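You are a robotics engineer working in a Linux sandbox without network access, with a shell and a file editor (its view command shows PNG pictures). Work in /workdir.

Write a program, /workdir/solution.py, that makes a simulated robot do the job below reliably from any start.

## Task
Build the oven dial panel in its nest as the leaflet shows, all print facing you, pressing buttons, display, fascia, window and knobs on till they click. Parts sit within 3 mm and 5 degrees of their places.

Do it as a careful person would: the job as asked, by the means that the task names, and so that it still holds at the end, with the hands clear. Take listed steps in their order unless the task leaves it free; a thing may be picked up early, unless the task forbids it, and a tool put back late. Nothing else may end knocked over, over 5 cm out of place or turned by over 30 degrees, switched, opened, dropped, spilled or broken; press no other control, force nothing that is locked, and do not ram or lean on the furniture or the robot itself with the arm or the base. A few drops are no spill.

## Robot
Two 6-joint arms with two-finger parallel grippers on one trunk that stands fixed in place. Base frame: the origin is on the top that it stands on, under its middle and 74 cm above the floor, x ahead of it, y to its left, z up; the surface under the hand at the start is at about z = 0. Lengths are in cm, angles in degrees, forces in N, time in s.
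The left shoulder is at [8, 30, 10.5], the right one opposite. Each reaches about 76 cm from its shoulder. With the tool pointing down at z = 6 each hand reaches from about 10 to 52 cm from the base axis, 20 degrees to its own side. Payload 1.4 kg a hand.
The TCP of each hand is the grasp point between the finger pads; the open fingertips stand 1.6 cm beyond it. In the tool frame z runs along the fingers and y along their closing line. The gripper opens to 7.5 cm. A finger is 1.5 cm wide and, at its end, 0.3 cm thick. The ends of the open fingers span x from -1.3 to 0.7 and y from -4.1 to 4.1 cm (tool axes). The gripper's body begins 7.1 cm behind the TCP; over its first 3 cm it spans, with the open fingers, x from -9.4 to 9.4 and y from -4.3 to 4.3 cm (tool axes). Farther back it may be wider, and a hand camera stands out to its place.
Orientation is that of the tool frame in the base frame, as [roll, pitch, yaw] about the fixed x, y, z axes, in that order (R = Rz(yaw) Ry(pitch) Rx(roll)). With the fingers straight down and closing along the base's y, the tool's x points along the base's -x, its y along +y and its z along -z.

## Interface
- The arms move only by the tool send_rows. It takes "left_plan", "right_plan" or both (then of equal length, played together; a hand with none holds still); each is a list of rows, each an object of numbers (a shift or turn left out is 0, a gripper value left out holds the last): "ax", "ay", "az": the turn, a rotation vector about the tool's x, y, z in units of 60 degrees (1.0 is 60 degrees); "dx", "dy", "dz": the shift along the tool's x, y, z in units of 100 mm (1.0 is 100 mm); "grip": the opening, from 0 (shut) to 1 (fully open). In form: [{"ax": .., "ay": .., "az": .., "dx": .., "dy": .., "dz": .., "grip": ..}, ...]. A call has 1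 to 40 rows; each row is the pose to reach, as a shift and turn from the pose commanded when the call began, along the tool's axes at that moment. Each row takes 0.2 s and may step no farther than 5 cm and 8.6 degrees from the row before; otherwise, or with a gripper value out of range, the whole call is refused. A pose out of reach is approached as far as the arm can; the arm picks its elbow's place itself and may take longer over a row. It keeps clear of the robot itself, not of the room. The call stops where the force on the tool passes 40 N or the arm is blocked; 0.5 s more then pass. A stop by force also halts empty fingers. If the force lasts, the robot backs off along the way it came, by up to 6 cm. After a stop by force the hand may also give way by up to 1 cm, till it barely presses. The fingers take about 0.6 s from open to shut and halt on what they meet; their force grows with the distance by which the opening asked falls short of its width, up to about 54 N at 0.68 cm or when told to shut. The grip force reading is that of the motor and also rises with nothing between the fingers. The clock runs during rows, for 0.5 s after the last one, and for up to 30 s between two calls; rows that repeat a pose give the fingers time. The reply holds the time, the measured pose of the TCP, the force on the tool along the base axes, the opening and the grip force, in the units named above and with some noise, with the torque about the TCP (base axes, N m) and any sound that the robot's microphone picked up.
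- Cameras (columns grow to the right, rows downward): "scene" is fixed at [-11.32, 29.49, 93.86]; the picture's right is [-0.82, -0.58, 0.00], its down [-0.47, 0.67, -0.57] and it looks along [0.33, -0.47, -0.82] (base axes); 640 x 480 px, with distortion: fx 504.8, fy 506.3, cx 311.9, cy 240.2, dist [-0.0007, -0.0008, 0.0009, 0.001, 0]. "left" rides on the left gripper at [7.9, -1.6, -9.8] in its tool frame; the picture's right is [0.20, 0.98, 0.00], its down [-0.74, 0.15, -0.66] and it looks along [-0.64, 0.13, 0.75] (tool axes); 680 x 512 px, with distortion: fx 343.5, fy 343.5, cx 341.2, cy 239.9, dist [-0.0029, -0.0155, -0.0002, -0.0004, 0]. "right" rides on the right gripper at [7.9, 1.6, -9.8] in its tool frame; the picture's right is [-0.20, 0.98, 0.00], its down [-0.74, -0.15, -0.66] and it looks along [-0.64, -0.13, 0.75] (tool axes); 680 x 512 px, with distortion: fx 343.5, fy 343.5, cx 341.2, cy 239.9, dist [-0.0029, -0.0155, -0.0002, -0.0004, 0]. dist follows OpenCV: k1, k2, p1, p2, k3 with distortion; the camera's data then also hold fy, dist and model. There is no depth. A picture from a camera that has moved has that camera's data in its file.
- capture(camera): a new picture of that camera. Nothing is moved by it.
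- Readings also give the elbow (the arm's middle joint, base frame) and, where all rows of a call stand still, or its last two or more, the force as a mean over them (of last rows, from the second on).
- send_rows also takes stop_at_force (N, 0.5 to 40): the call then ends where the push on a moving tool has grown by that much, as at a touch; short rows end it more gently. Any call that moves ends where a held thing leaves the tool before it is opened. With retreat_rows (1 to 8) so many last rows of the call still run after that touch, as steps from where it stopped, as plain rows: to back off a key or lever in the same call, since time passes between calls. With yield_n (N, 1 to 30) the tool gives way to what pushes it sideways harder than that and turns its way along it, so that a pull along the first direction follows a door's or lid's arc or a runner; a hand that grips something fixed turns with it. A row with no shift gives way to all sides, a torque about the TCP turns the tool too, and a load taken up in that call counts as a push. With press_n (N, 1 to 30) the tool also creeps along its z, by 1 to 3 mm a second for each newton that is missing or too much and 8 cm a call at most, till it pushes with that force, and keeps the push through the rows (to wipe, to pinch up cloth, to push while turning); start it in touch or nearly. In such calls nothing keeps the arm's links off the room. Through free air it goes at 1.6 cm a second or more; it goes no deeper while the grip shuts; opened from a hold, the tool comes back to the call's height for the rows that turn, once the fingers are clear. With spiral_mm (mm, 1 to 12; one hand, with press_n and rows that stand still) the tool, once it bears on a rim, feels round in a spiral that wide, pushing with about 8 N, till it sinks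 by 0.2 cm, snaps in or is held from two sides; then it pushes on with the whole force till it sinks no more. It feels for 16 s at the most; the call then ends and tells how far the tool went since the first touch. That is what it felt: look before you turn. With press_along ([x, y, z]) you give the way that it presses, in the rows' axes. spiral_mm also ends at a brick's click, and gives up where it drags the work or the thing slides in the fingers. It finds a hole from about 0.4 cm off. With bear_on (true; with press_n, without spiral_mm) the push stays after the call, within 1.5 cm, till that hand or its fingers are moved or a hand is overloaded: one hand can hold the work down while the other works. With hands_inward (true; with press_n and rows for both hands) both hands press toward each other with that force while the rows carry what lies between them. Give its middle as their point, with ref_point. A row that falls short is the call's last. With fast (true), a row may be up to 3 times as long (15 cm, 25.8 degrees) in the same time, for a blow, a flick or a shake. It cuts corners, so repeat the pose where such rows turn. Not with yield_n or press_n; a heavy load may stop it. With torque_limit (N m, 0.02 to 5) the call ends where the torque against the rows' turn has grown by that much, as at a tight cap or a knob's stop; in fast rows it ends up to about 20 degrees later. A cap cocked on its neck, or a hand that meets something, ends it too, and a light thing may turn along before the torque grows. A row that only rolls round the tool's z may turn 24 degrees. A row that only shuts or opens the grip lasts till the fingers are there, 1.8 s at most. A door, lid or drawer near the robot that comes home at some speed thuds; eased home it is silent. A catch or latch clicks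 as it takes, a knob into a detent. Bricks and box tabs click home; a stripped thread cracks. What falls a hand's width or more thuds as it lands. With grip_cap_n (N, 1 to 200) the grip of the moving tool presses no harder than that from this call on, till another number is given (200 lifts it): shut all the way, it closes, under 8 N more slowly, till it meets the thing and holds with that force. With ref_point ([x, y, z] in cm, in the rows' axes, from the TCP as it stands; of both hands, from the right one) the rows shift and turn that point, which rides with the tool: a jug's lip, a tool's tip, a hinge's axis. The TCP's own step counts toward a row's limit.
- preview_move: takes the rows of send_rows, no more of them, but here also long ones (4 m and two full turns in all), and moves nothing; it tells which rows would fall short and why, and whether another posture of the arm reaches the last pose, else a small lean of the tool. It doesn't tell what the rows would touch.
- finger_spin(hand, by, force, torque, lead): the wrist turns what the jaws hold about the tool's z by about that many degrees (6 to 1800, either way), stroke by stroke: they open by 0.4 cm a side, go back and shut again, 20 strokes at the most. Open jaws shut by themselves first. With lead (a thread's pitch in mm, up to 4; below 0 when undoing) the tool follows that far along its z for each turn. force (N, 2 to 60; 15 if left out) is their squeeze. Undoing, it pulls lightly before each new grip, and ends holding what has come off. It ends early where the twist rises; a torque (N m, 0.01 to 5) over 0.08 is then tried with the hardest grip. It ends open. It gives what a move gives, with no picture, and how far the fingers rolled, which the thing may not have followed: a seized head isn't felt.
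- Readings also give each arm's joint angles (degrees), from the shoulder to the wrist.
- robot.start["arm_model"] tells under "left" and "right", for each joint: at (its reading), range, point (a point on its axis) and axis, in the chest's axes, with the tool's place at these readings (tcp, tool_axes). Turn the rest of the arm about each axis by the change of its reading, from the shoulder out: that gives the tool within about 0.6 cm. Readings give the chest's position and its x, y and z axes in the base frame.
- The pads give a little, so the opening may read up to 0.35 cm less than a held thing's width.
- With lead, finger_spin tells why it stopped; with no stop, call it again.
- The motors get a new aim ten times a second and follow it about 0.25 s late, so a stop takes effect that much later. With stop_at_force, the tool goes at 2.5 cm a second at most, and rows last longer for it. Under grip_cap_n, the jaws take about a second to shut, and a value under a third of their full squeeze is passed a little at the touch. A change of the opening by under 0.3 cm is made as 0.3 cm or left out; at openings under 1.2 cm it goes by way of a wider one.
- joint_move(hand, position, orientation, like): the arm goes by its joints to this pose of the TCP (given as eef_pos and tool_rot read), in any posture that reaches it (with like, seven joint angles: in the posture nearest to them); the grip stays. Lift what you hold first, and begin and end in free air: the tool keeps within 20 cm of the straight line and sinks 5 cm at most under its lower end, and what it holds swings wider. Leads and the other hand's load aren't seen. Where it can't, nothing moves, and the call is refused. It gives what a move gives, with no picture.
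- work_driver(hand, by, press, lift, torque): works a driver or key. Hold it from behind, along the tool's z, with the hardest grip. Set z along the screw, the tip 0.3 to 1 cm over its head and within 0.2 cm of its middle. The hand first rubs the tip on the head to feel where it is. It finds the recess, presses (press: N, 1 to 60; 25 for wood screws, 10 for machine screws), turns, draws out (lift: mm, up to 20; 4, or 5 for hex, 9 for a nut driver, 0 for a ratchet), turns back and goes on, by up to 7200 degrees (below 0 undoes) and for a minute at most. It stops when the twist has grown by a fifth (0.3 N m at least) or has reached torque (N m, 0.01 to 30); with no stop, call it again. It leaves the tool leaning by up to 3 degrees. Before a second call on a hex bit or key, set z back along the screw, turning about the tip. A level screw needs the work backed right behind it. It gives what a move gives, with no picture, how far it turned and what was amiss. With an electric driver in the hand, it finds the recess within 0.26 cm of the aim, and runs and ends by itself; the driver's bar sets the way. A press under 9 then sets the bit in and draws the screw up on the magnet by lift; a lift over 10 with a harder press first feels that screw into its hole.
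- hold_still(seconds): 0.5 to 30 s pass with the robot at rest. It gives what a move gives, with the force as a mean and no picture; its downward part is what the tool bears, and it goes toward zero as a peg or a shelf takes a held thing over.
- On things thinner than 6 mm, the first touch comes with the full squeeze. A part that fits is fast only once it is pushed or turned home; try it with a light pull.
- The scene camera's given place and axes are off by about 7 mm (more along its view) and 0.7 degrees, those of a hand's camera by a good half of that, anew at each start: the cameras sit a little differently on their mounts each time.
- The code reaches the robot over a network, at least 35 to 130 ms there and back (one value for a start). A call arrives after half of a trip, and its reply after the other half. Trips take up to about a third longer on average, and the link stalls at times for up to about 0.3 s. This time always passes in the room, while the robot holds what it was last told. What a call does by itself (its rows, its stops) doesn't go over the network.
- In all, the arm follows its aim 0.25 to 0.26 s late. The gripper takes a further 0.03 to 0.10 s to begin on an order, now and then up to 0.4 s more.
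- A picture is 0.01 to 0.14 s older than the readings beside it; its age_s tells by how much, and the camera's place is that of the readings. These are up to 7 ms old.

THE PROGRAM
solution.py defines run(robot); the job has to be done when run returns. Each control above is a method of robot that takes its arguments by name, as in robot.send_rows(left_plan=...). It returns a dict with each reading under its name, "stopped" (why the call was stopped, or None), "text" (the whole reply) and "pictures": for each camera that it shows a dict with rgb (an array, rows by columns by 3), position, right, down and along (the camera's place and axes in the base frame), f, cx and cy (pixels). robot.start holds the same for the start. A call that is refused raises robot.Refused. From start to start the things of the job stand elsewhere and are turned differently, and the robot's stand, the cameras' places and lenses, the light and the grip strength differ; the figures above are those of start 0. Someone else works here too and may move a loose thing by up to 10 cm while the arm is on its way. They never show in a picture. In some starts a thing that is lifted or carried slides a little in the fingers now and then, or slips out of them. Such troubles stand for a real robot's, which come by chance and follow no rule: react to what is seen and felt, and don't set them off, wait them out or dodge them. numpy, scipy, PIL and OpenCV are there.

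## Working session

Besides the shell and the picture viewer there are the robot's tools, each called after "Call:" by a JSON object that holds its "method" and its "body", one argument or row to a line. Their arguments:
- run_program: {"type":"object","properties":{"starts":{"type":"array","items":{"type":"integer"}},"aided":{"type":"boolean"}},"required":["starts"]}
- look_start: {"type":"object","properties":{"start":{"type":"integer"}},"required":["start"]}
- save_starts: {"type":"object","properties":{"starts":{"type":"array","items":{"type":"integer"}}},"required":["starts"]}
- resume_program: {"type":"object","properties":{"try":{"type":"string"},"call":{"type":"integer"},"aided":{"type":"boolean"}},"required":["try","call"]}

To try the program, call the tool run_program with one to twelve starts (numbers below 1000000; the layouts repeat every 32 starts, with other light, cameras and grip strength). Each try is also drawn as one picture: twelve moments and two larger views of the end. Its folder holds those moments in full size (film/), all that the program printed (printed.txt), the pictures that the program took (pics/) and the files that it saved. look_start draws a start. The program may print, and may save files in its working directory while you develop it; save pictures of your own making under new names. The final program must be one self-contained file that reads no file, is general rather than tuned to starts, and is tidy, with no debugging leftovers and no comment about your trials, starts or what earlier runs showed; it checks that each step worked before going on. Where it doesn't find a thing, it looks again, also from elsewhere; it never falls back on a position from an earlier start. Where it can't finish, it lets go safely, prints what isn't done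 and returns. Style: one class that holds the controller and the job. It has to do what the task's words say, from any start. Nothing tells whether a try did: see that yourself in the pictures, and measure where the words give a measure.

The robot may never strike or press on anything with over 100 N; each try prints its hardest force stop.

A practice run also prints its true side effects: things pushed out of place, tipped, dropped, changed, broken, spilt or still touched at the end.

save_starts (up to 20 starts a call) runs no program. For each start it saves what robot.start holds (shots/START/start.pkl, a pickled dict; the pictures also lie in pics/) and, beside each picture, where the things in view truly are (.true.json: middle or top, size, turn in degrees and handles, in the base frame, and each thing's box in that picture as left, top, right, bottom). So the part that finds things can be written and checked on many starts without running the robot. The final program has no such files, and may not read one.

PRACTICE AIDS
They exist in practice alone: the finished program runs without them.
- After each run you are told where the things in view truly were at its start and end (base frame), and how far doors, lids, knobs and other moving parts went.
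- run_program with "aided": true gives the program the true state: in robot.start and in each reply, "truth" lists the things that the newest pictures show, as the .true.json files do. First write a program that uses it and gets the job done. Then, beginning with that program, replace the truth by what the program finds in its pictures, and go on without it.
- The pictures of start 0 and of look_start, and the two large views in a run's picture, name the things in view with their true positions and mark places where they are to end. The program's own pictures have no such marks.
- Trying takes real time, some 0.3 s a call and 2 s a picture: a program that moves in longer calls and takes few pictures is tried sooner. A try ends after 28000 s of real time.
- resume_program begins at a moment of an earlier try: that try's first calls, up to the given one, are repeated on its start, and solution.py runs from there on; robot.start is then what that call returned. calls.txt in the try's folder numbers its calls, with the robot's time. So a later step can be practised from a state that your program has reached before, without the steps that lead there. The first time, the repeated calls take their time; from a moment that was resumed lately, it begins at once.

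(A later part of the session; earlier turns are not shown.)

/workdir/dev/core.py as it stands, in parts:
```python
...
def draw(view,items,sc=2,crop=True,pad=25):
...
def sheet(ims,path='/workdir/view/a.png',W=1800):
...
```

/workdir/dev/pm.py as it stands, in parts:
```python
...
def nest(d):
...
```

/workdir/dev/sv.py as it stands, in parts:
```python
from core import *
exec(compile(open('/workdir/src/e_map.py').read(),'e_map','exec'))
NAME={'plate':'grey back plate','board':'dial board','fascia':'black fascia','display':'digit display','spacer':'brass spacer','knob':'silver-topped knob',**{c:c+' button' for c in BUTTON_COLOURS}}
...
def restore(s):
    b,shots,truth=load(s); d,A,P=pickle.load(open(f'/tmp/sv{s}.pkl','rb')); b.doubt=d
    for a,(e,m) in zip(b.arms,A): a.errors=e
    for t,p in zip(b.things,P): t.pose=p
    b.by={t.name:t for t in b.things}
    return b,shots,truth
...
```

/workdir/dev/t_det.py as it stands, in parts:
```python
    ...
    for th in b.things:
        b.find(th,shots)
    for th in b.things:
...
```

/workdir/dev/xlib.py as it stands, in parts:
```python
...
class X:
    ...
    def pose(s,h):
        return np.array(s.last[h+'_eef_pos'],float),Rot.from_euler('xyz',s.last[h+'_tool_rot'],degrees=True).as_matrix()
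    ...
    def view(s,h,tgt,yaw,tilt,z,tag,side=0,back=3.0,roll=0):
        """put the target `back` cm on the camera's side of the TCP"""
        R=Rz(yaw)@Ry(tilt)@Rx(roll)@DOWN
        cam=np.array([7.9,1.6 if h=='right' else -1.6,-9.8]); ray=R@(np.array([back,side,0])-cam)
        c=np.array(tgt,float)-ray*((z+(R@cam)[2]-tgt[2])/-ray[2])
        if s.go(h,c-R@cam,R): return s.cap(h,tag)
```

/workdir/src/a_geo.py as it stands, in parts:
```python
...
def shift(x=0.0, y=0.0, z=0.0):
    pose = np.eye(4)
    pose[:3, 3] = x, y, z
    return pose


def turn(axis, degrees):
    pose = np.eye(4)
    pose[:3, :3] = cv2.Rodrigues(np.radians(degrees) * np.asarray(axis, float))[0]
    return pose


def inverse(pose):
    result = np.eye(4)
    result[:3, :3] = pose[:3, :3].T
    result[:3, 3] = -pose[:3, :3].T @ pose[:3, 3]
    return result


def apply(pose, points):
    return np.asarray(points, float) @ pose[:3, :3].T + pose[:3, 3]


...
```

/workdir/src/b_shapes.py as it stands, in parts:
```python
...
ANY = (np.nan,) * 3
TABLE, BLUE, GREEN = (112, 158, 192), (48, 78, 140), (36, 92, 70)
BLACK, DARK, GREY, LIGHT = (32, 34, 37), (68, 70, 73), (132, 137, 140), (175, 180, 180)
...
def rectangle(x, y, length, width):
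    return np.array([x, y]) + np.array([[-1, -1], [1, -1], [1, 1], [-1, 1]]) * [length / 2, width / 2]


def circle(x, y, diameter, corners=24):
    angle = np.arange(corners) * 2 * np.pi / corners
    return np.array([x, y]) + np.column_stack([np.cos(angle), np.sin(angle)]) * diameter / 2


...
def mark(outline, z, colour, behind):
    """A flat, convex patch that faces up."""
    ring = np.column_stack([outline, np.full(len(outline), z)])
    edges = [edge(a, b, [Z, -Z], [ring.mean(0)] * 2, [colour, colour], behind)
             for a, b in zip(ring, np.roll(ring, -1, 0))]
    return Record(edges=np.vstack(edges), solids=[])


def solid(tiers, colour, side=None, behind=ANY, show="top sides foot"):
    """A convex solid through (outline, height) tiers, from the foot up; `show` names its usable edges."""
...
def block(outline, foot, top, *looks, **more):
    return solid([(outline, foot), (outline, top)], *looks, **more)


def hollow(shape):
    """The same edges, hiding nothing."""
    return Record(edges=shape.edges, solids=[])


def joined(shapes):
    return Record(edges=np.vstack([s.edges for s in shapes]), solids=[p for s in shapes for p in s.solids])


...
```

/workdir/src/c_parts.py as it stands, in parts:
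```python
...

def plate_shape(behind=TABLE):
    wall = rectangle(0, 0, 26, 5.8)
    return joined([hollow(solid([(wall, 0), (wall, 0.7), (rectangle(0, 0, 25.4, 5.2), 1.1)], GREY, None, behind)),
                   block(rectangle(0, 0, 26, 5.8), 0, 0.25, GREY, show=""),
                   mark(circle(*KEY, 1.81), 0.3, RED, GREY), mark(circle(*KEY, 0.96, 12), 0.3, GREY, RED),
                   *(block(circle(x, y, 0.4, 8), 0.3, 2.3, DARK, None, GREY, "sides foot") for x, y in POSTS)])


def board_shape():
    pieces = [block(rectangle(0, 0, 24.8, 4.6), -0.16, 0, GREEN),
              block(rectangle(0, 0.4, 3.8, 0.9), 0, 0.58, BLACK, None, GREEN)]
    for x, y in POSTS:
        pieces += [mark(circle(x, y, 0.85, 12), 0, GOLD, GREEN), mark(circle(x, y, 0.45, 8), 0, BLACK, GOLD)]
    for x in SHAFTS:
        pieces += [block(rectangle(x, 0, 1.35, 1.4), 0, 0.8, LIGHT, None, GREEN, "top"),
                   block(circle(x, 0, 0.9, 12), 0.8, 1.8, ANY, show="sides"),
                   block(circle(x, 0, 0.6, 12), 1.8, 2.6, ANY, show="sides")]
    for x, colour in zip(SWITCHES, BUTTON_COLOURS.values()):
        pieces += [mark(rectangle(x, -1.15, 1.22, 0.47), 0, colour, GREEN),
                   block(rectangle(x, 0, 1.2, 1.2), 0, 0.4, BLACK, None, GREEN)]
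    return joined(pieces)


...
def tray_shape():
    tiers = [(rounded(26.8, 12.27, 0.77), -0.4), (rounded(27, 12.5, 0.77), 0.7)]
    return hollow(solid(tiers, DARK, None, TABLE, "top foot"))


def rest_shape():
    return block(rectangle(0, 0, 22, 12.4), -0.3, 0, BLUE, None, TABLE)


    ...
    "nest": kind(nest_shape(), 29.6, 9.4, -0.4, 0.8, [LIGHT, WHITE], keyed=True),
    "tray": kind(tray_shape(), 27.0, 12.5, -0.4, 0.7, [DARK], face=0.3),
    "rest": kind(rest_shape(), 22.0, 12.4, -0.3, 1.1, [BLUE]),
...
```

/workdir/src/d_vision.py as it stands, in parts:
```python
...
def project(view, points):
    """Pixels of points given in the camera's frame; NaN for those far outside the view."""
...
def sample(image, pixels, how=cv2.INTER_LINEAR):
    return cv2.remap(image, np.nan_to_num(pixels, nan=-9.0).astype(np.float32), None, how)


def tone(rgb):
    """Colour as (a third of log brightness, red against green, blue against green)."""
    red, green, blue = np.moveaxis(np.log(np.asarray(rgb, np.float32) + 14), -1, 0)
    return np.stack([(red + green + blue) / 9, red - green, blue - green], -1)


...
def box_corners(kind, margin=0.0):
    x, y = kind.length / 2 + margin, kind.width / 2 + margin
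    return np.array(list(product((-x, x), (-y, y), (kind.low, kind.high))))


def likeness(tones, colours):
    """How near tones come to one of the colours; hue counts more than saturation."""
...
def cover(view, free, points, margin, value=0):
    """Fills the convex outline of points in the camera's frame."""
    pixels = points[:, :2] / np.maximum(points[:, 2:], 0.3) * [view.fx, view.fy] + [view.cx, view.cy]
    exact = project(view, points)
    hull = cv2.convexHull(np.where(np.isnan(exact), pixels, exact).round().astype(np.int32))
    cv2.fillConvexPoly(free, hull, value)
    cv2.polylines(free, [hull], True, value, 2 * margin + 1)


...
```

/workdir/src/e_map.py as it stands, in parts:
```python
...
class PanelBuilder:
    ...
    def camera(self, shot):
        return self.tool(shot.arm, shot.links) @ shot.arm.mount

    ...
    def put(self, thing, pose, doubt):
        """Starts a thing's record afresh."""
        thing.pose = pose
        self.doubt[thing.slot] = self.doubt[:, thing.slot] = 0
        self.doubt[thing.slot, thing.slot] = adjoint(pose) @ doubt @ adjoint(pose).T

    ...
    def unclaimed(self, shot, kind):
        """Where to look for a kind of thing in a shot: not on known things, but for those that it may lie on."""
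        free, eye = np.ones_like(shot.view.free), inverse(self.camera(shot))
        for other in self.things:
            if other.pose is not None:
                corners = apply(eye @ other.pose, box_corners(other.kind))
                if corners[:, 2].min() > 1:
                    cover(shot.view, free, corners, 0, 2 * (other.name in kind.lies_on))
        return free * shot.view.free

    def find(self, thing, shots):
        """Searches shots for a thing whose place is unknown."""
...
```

View /workdir/view/a.png

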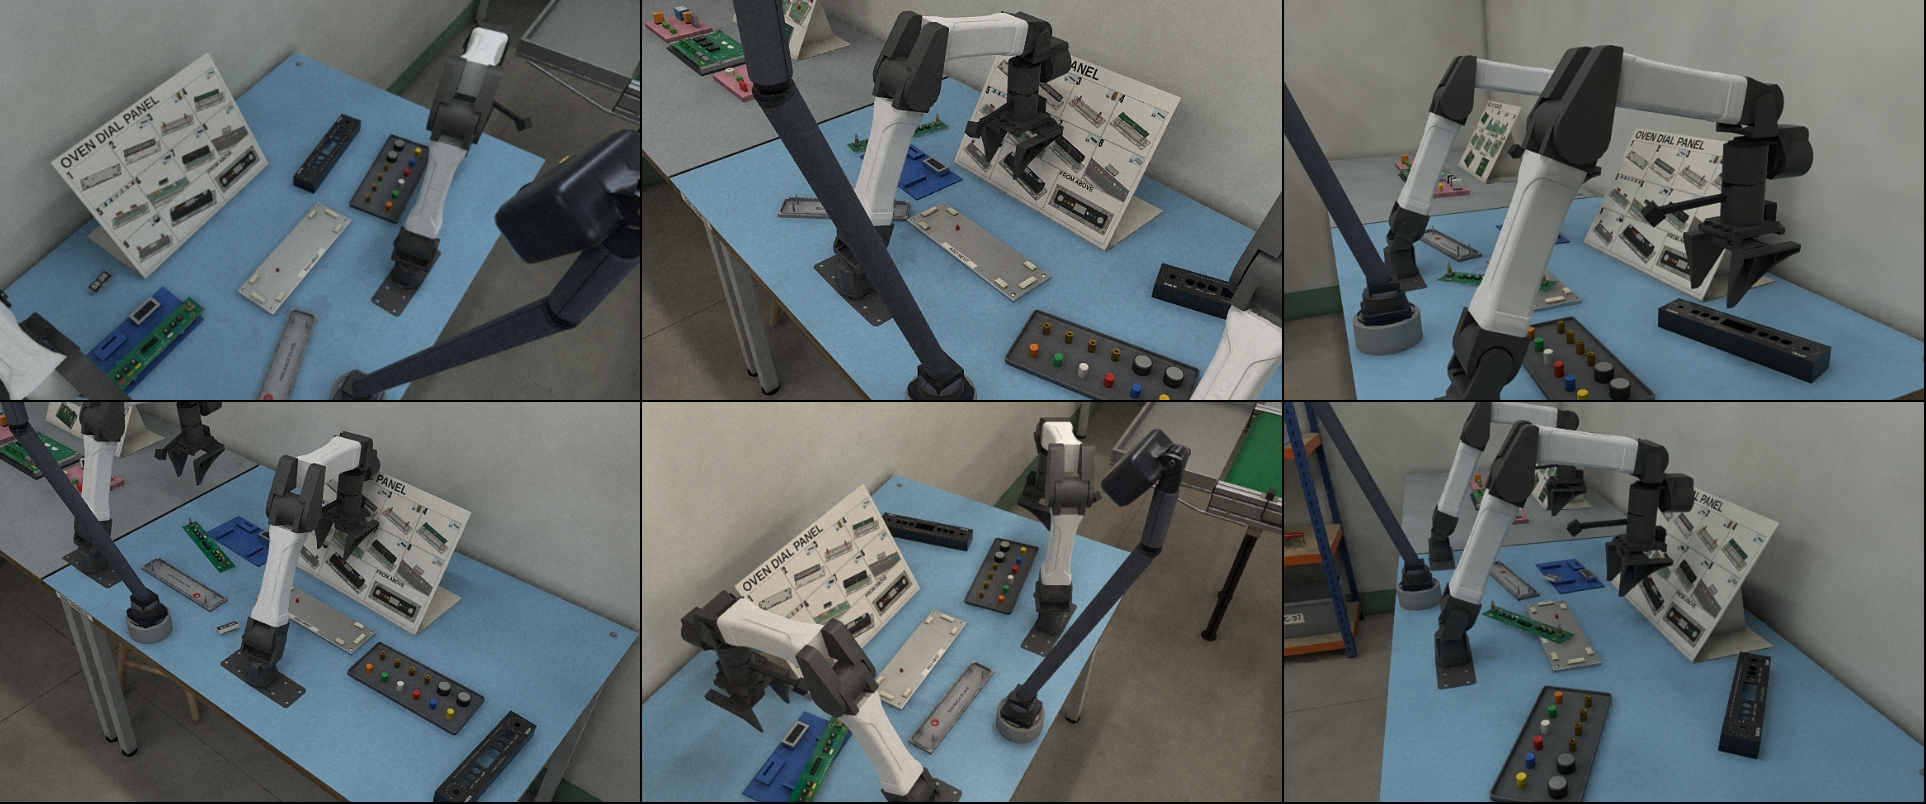

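```bash
cd /workdir
python - <<'E'
s=open('src/c_parts.py').read()
s=s.replace('''                   block(rectangle(0, 0, 26, 5.8), 0, 0.25, GREY, show=""),
''','''                   bulk(0, 0, 26, 5.8, 0, 0.25), *(bulk(0, y, 25.3, 0.2, 0, 1.0) for y in (-2.5, 2.5)),
''').replace("def plate_shape(behind=TABLE):","def plate_shape():").replace("GREY, None, behind)),","GREY)),")
s=s.replace('''    return hollow(solid(tiers, DARK, None, TABLE, "top foot"))''','''    return joined([hollow(solid(tiers, DARK, None, TABLE, "top foot")), bulk(0, 0, 26, 11.5, -0.4, 0),
                   *(bulk(0, y, 26, 0.3, 0, 0.65) for y in (-5.95, 5.95)),
                   *(bulk(x, 0, 0.3, 11.5, 0, 0.65) for x in (-13.2, 13.2))])''')
s=s.replace('''    return block(rectangle(0, 0, 22, 12.4), -0.3, 0, BLUE, None, TABLE)''','''    return joined([block(rectangle(0, 0, 22, 12.4), -0.3, 0, BLUE, None, TABLE),
                   *(bulk(x, -3, 0.8, 5.6, 0, 1.1) for x in (-6, 6)),
                   *(bulk(x, 3.8, 5.8, 3.2, 0, 0.6) for x in (-4.5, 4.5))])''')
s=s.replace('''block(circle(x, 0, 0.6, 12), 1.8, 2.6, ANY, show="sides")]''','''block(circle(x, 0, 0.6, 12), 1.8, 2.6, ANY, show="sides"), bulk(x, 0, 0.3, 0.3, 2.6, 3.1)]''')
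s=s.replace('''block(rectangle(x, 0, 1.2, 1.2), 0, 0.4, BLACK, None, GREEN)]''','''block(rectangle(x, 0, 1.2, 1.2), 0, 0.4, BLACK, None, GREEN), bulk(x, 0, 0.3, 0.3, 0.4, 1.1)]''')
s=s.replace('''    "tray": kind(''','''    "leaflet": kind(bulk(0, 0, 38.5, 28.5, -14, 0), 38.5, 28.5, -14.0, 0.0, [LIGHT, (215, 215, 205), (150, 152, 145)]),
    "tray": kind(''')
open('src/c_parts.py','w').write(s)
s=open('src/b_shapes.py').read()
s=s.replace('''def hollow(''','''def bulk(x, y, length, width, foot, top):
    """A box that is in the way but shows no edges."""
    return block(rectangle(x, y, length, width), foot, top, ANY, show="")


def hollow(''')
s+='''

def distances(points, solids):
    """How far each point lies outside the nearest solid, at least."""
    planes, starts = np.vstack(solids), np.cumsum([0] + [len(planes) for planes in solids[:-1]])
    return np.maximum.reduceat(points @ planes[:, :3].T - planes[:, 3], starts, axis=-1).min(-1)
'''
open('src/b_shapes.py','w').write(s)
s=open('src/e_map.py').read()
s=s.replace('''                corners = apply(eye @ other.pose, box_corners(other.kind))
                if corners[:, 2].min() > 1:
                    cover(shot.view, free, corners, 0, 2 * (other.name in kind.lies_on))
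''','''                corners = np.maximum(apply(other.pose, box_corners(other.kind)), [-999, -999, 0])
                cover(shot.view, free, apply(eye, corners), 0, 2 * (other.name in kind.lies_on))
''')
s+='''
    def find_leaflet(self, thing, shots):
        """Searches for the leaflet by its lower part: paper inside its edges, the table outside."""
        kind, lean = thing.kind, turn(X, 60)
        rim = [((x, 0), (0, -1)) for x in np.linspace(-17, 17, 12)]
        rim += [((side * kind.length / 2, y), (side, 0)) for side in (-1, 1) for y in (1, 3, 5, 7)]
        offsets = np.array([-2.2, -1.2, -0.4, 0.4, 1.2, 2.2])
        points = np.array([(*(np.array(at) + offset * np.array(out)), 0) for at, out in rim for offset in offsets])
        points = np.maximum(apply(lean, points), [-999, -999, 0])
        poses = np.array([shift(x, y) @ turn(Z, yaw) for x in np.arange(14, 32) + self.nest.pose[0, 3] - 4
                          for y in np.arange(-15, 15.1, 1.2) + self.nest.pose[1, 3] for yaw in range(-108, -71, 3)])
        points, scores = points @ poses[:, :3, :3].transpose(0, 2, 1) + poses[:, None, :3, 3], 0
        for shot in shots:
            tones = tone(shot.view.rgb)
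            paper = np.float32((likeness(tones, kind.colours) - likeness(tones, [TABLE])) * shot.view.free)
            seen = sample(paper, project(shot.view, apply(inverse(self.camera(shot)), points)))
            scores = scores - seen @ np.sign(np.tile(offsets, len(rim)))
        thing.best = Record(colour=scores.max() / 100, share=0)
        if scores.max() > 20:
            self.put(thing, poses[scores.argmax()] @ lean @ shift(y=kind.width / 2), np.zeros((6, 6)))
'''
open('src/e_map.py','w').write(s)
s=open('src/d_vision.py').read()
s=s.replace('''    pixels = points[:, :2] / np.maximum(points[:, 2:], 0.3) * [view.fx, view.fy] + [view.cx, view.cy]
''','''    if points[:, 2].max() < 1:
        return
    pixels = points[:, :2] / np.maximum(points[:, 2:], 0.3) * [view.fx, view.fy] + [view.cx, view.cy]
''')
open('src/d_vision.py','w').write(s)
s=open('dev/t_det.py').read()
s=s.replace("        b.find(th,shots)","        (b.find_leaflet if th.name=='leaflet' else b.find)(th,shots)")
open('dev/t_det.py','w').write(s)
E
cd dev; (python t_det.py 2,7,11,14 & python t_det.py 16,24,26,29 > /tmp/o2; wait; cat /tmp/o2)
cat > t_a.py <<'E'
from sv import *
ims=[]
for s in (2,7,11,14,16,24,26,29):
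    b,shots,truth=restore(s); S=mark(rectangle(0,0,38.5,28.5),0,(185,188,180),ANY)
    sh=max(shots,key=lambda sh:np.nan_to_num(sample(sh.view.free,project(sh.view,apply(inverse(b.camera(sh))@b.by['leaflet'].pose,S.edges[:150,:3]))[None],0)).sum())
    ims.append(draw(sh.view,[(S,inverse(b.camera(sh))@b.by['leaflet'].pose)],.6,crop=False))
sheet(ims,W=1700)
E
python t_a.py
```

```text
2 33s nest c77 s88 (28.4 24.6 0.4 -90); leaf c127 s0 (52.7 31.4 12.3 -87); tray c74 s89 (24.0 -9.4 0.4 111); rest c75 s81 (36.2 55.0 0.3 89); plat c81 s68 e(-0.4 0.1 -0.0) y1 t0/0; fasc c72 s78 e(0.1 -0.0 -0.1) y-0 t0/0; boar c62 s76 e(-0.1 0.2 -0.1) y-0 t7/5; wind c72 s90 (39.8 50.3 1.8 89); display MISSING c0.77 s0.32; knob c63 s57 e(-0.0 -0.1 -0.1); whit c68 s55 e(11.7 18.6 -0.1)
7 43s nest c64 s76 (28.6 14.6 0.4 90); leaf c156 s0 (57.7 9.8 12.3 -84); tray c50 s84 (22.6 -20.5 0.4 90); rest c64 s87 (39.9 45.4 0.3 89); plat c74 s49 e(0.0 -0.1 -0.0) y-0 t0/0; fasc c54 s78 e(0.1 0.0 -0.1) y-0 t0/0; boar c61 s67 e(-0.1 0.0 -0.3) y-0 t3/4; wind c80 s84 (43.5 40.8 1.7 89); disp c78 s66 e(0.0 -0.0 -0.5) y-0 t3/4; knob c75 s56 e(-0.2 -0.1 -0.1)
11 40s nest c58 s87 (28.7 24.9 0.4 -90); leaf c134 s0 (55.8 22.1 12.3 -87); tray c69 s85 (19.9 -5.9 0.4 60); rest c81 s83 (33.0 52.8 0.3 86); plat c87 s55 e(-0.0 0.4 -0.0) y0 t0/0; fasc c60 s77 e(0.3 0.0 -0.1) y-0 t0/0; boar c54 s74 e(0.3 0.3 -0.4) y-1 t1/0; wind c79 s94 (36.4 48.0 1.6 86); disp c69 s64 e(0.3 0.2 -0.1) y-1 t35/35
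14 33s nest c79 s87 (28.7 -25.6 0.4 -90); leaf c166 s0 (46.9 -25.2 12.3 -93); tray c61 s85 (25.4 -56.8 0.4 92); rest c83 s90 (40.8 8.3 0.3 86); plat c74 s60 e(0.2 -0.3 0.0) y0 t0/0; fasc c54 s76 e(0.3 -0.2 -0.1) y-0 t0/0; boar c67 s80 e(0.1 -0.1 -0.1) y0 t6/5; wind c83 s87 (44.3 3.6 1.8 86); disp c86 s75 e(0.1 -0.2 -0.0) y0 t23/20; knob MISSING c0.68 s0.29; knob MISSING c0.68 s0.29
16 41s nest c74 s88 (28.5 24.5 0.4 -90); leaf c135 s0 (55.7 23.1 12.3 -87); tray c63 s88 (20.4 -4.9 0.4 119); rest c67 s88 (39.6 54.7 0.3 90); plat c84 s63 e(-0.1 0.2 -0.0) y0 t0/0; fasc c72 s75 e(0.2 0.1 -0.1) y-0 t0/0; boar c61 s80 e(-0.0 0.1 -0.2) y-0 t1/0; wind c63 s88 (43.3 50.1 1.7 90); disp c86 s75 e(0.1 -0.0 -0.6) y-0 t8/9; knob c75 s56 e(-0.0 -0.0 -0.1); knob c70 s58 e(0.0 0.0 -0.0); whit c69 s51 e(16.2 14.9 -0.1)
24 37s nest c76 s87 (28.5 -5.4 0.4 -90); leaf c133 s0 (47.6 -7.2 12.3 -90); tray c71 s91 (24.3 -40.6 0.4 99); rest MISSING c0.55 s0.31; plat c60 s55 e(0.1 0.1 0.0) y-0 t0/0; fasc c76 s68 e(0.3 0.0 -0.1) y1 t0/0; boar c52 s69 e(-0.1 0.1 -0.6) y-0 t1/0; wind c49 s98 (38.8 26.4 1.5 94); disp c78 s64 e(-0.1 -0.1 -0.1) y0 t22/20; knob c67 s53 e(0.0 0.1 -0.1); knob c67 s60 e(0.1 0.1 -0.1)
26 40s nest c78 s83 (28.6 -15.9 0.4 -90); leaf c169 s0 (47.4 -22.7 12.3 -90); tray c69 s85 (24.0 -46.9 0.4 81); rest c65 s84 (38.6 14.9 0.3 91); plat c65 s63 e(0.0 0.2 0.0) y0 t0/0; fasc c26 s96 e(0.4 -0.1 -0.1) y0 t0/0; boar c70 s74 e(-0.1 0.3 -0.3) y0 t14/14; wind c81 s92 (42.4 10.3 1.7 91); disp c78 s71 e(0.0 0.3 -0.5) y1 t12/6; knob MISSING c0.67 s0.33; knob MISSING c0.67 s0.33
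29 40s nest c71 s77 (28.7 -25.2 0.4 -90); leaf c178 s0 (55.9 -20.8 12.3 -87); tray c78 s75 (20.3 -60.4 0.4 62); rest c82 s86 (38.6 6.3 0.3 96); plat c74 s71 e(0.0 0.0 0.0) y0 t0/0; fasc c41 s78 e(0.7 0.3 -0.1) y1 t0/0; boar c70 s80 e(0.0 0.2 -0.3) y0 t4/4; wind c79 s92 (42.8 2.5 1.8 95); disp c85 s72 e(0.0 0.3 -0.3) y0 t2/7; knob c70 s58 e(0.2 0.1 -0.1); knob c68 s58 e(0.2 0.1 -0.1); spac c74 s46 e(-8.4 -5.1 -0.1); yellow MISSING c0.30 s0.61
```

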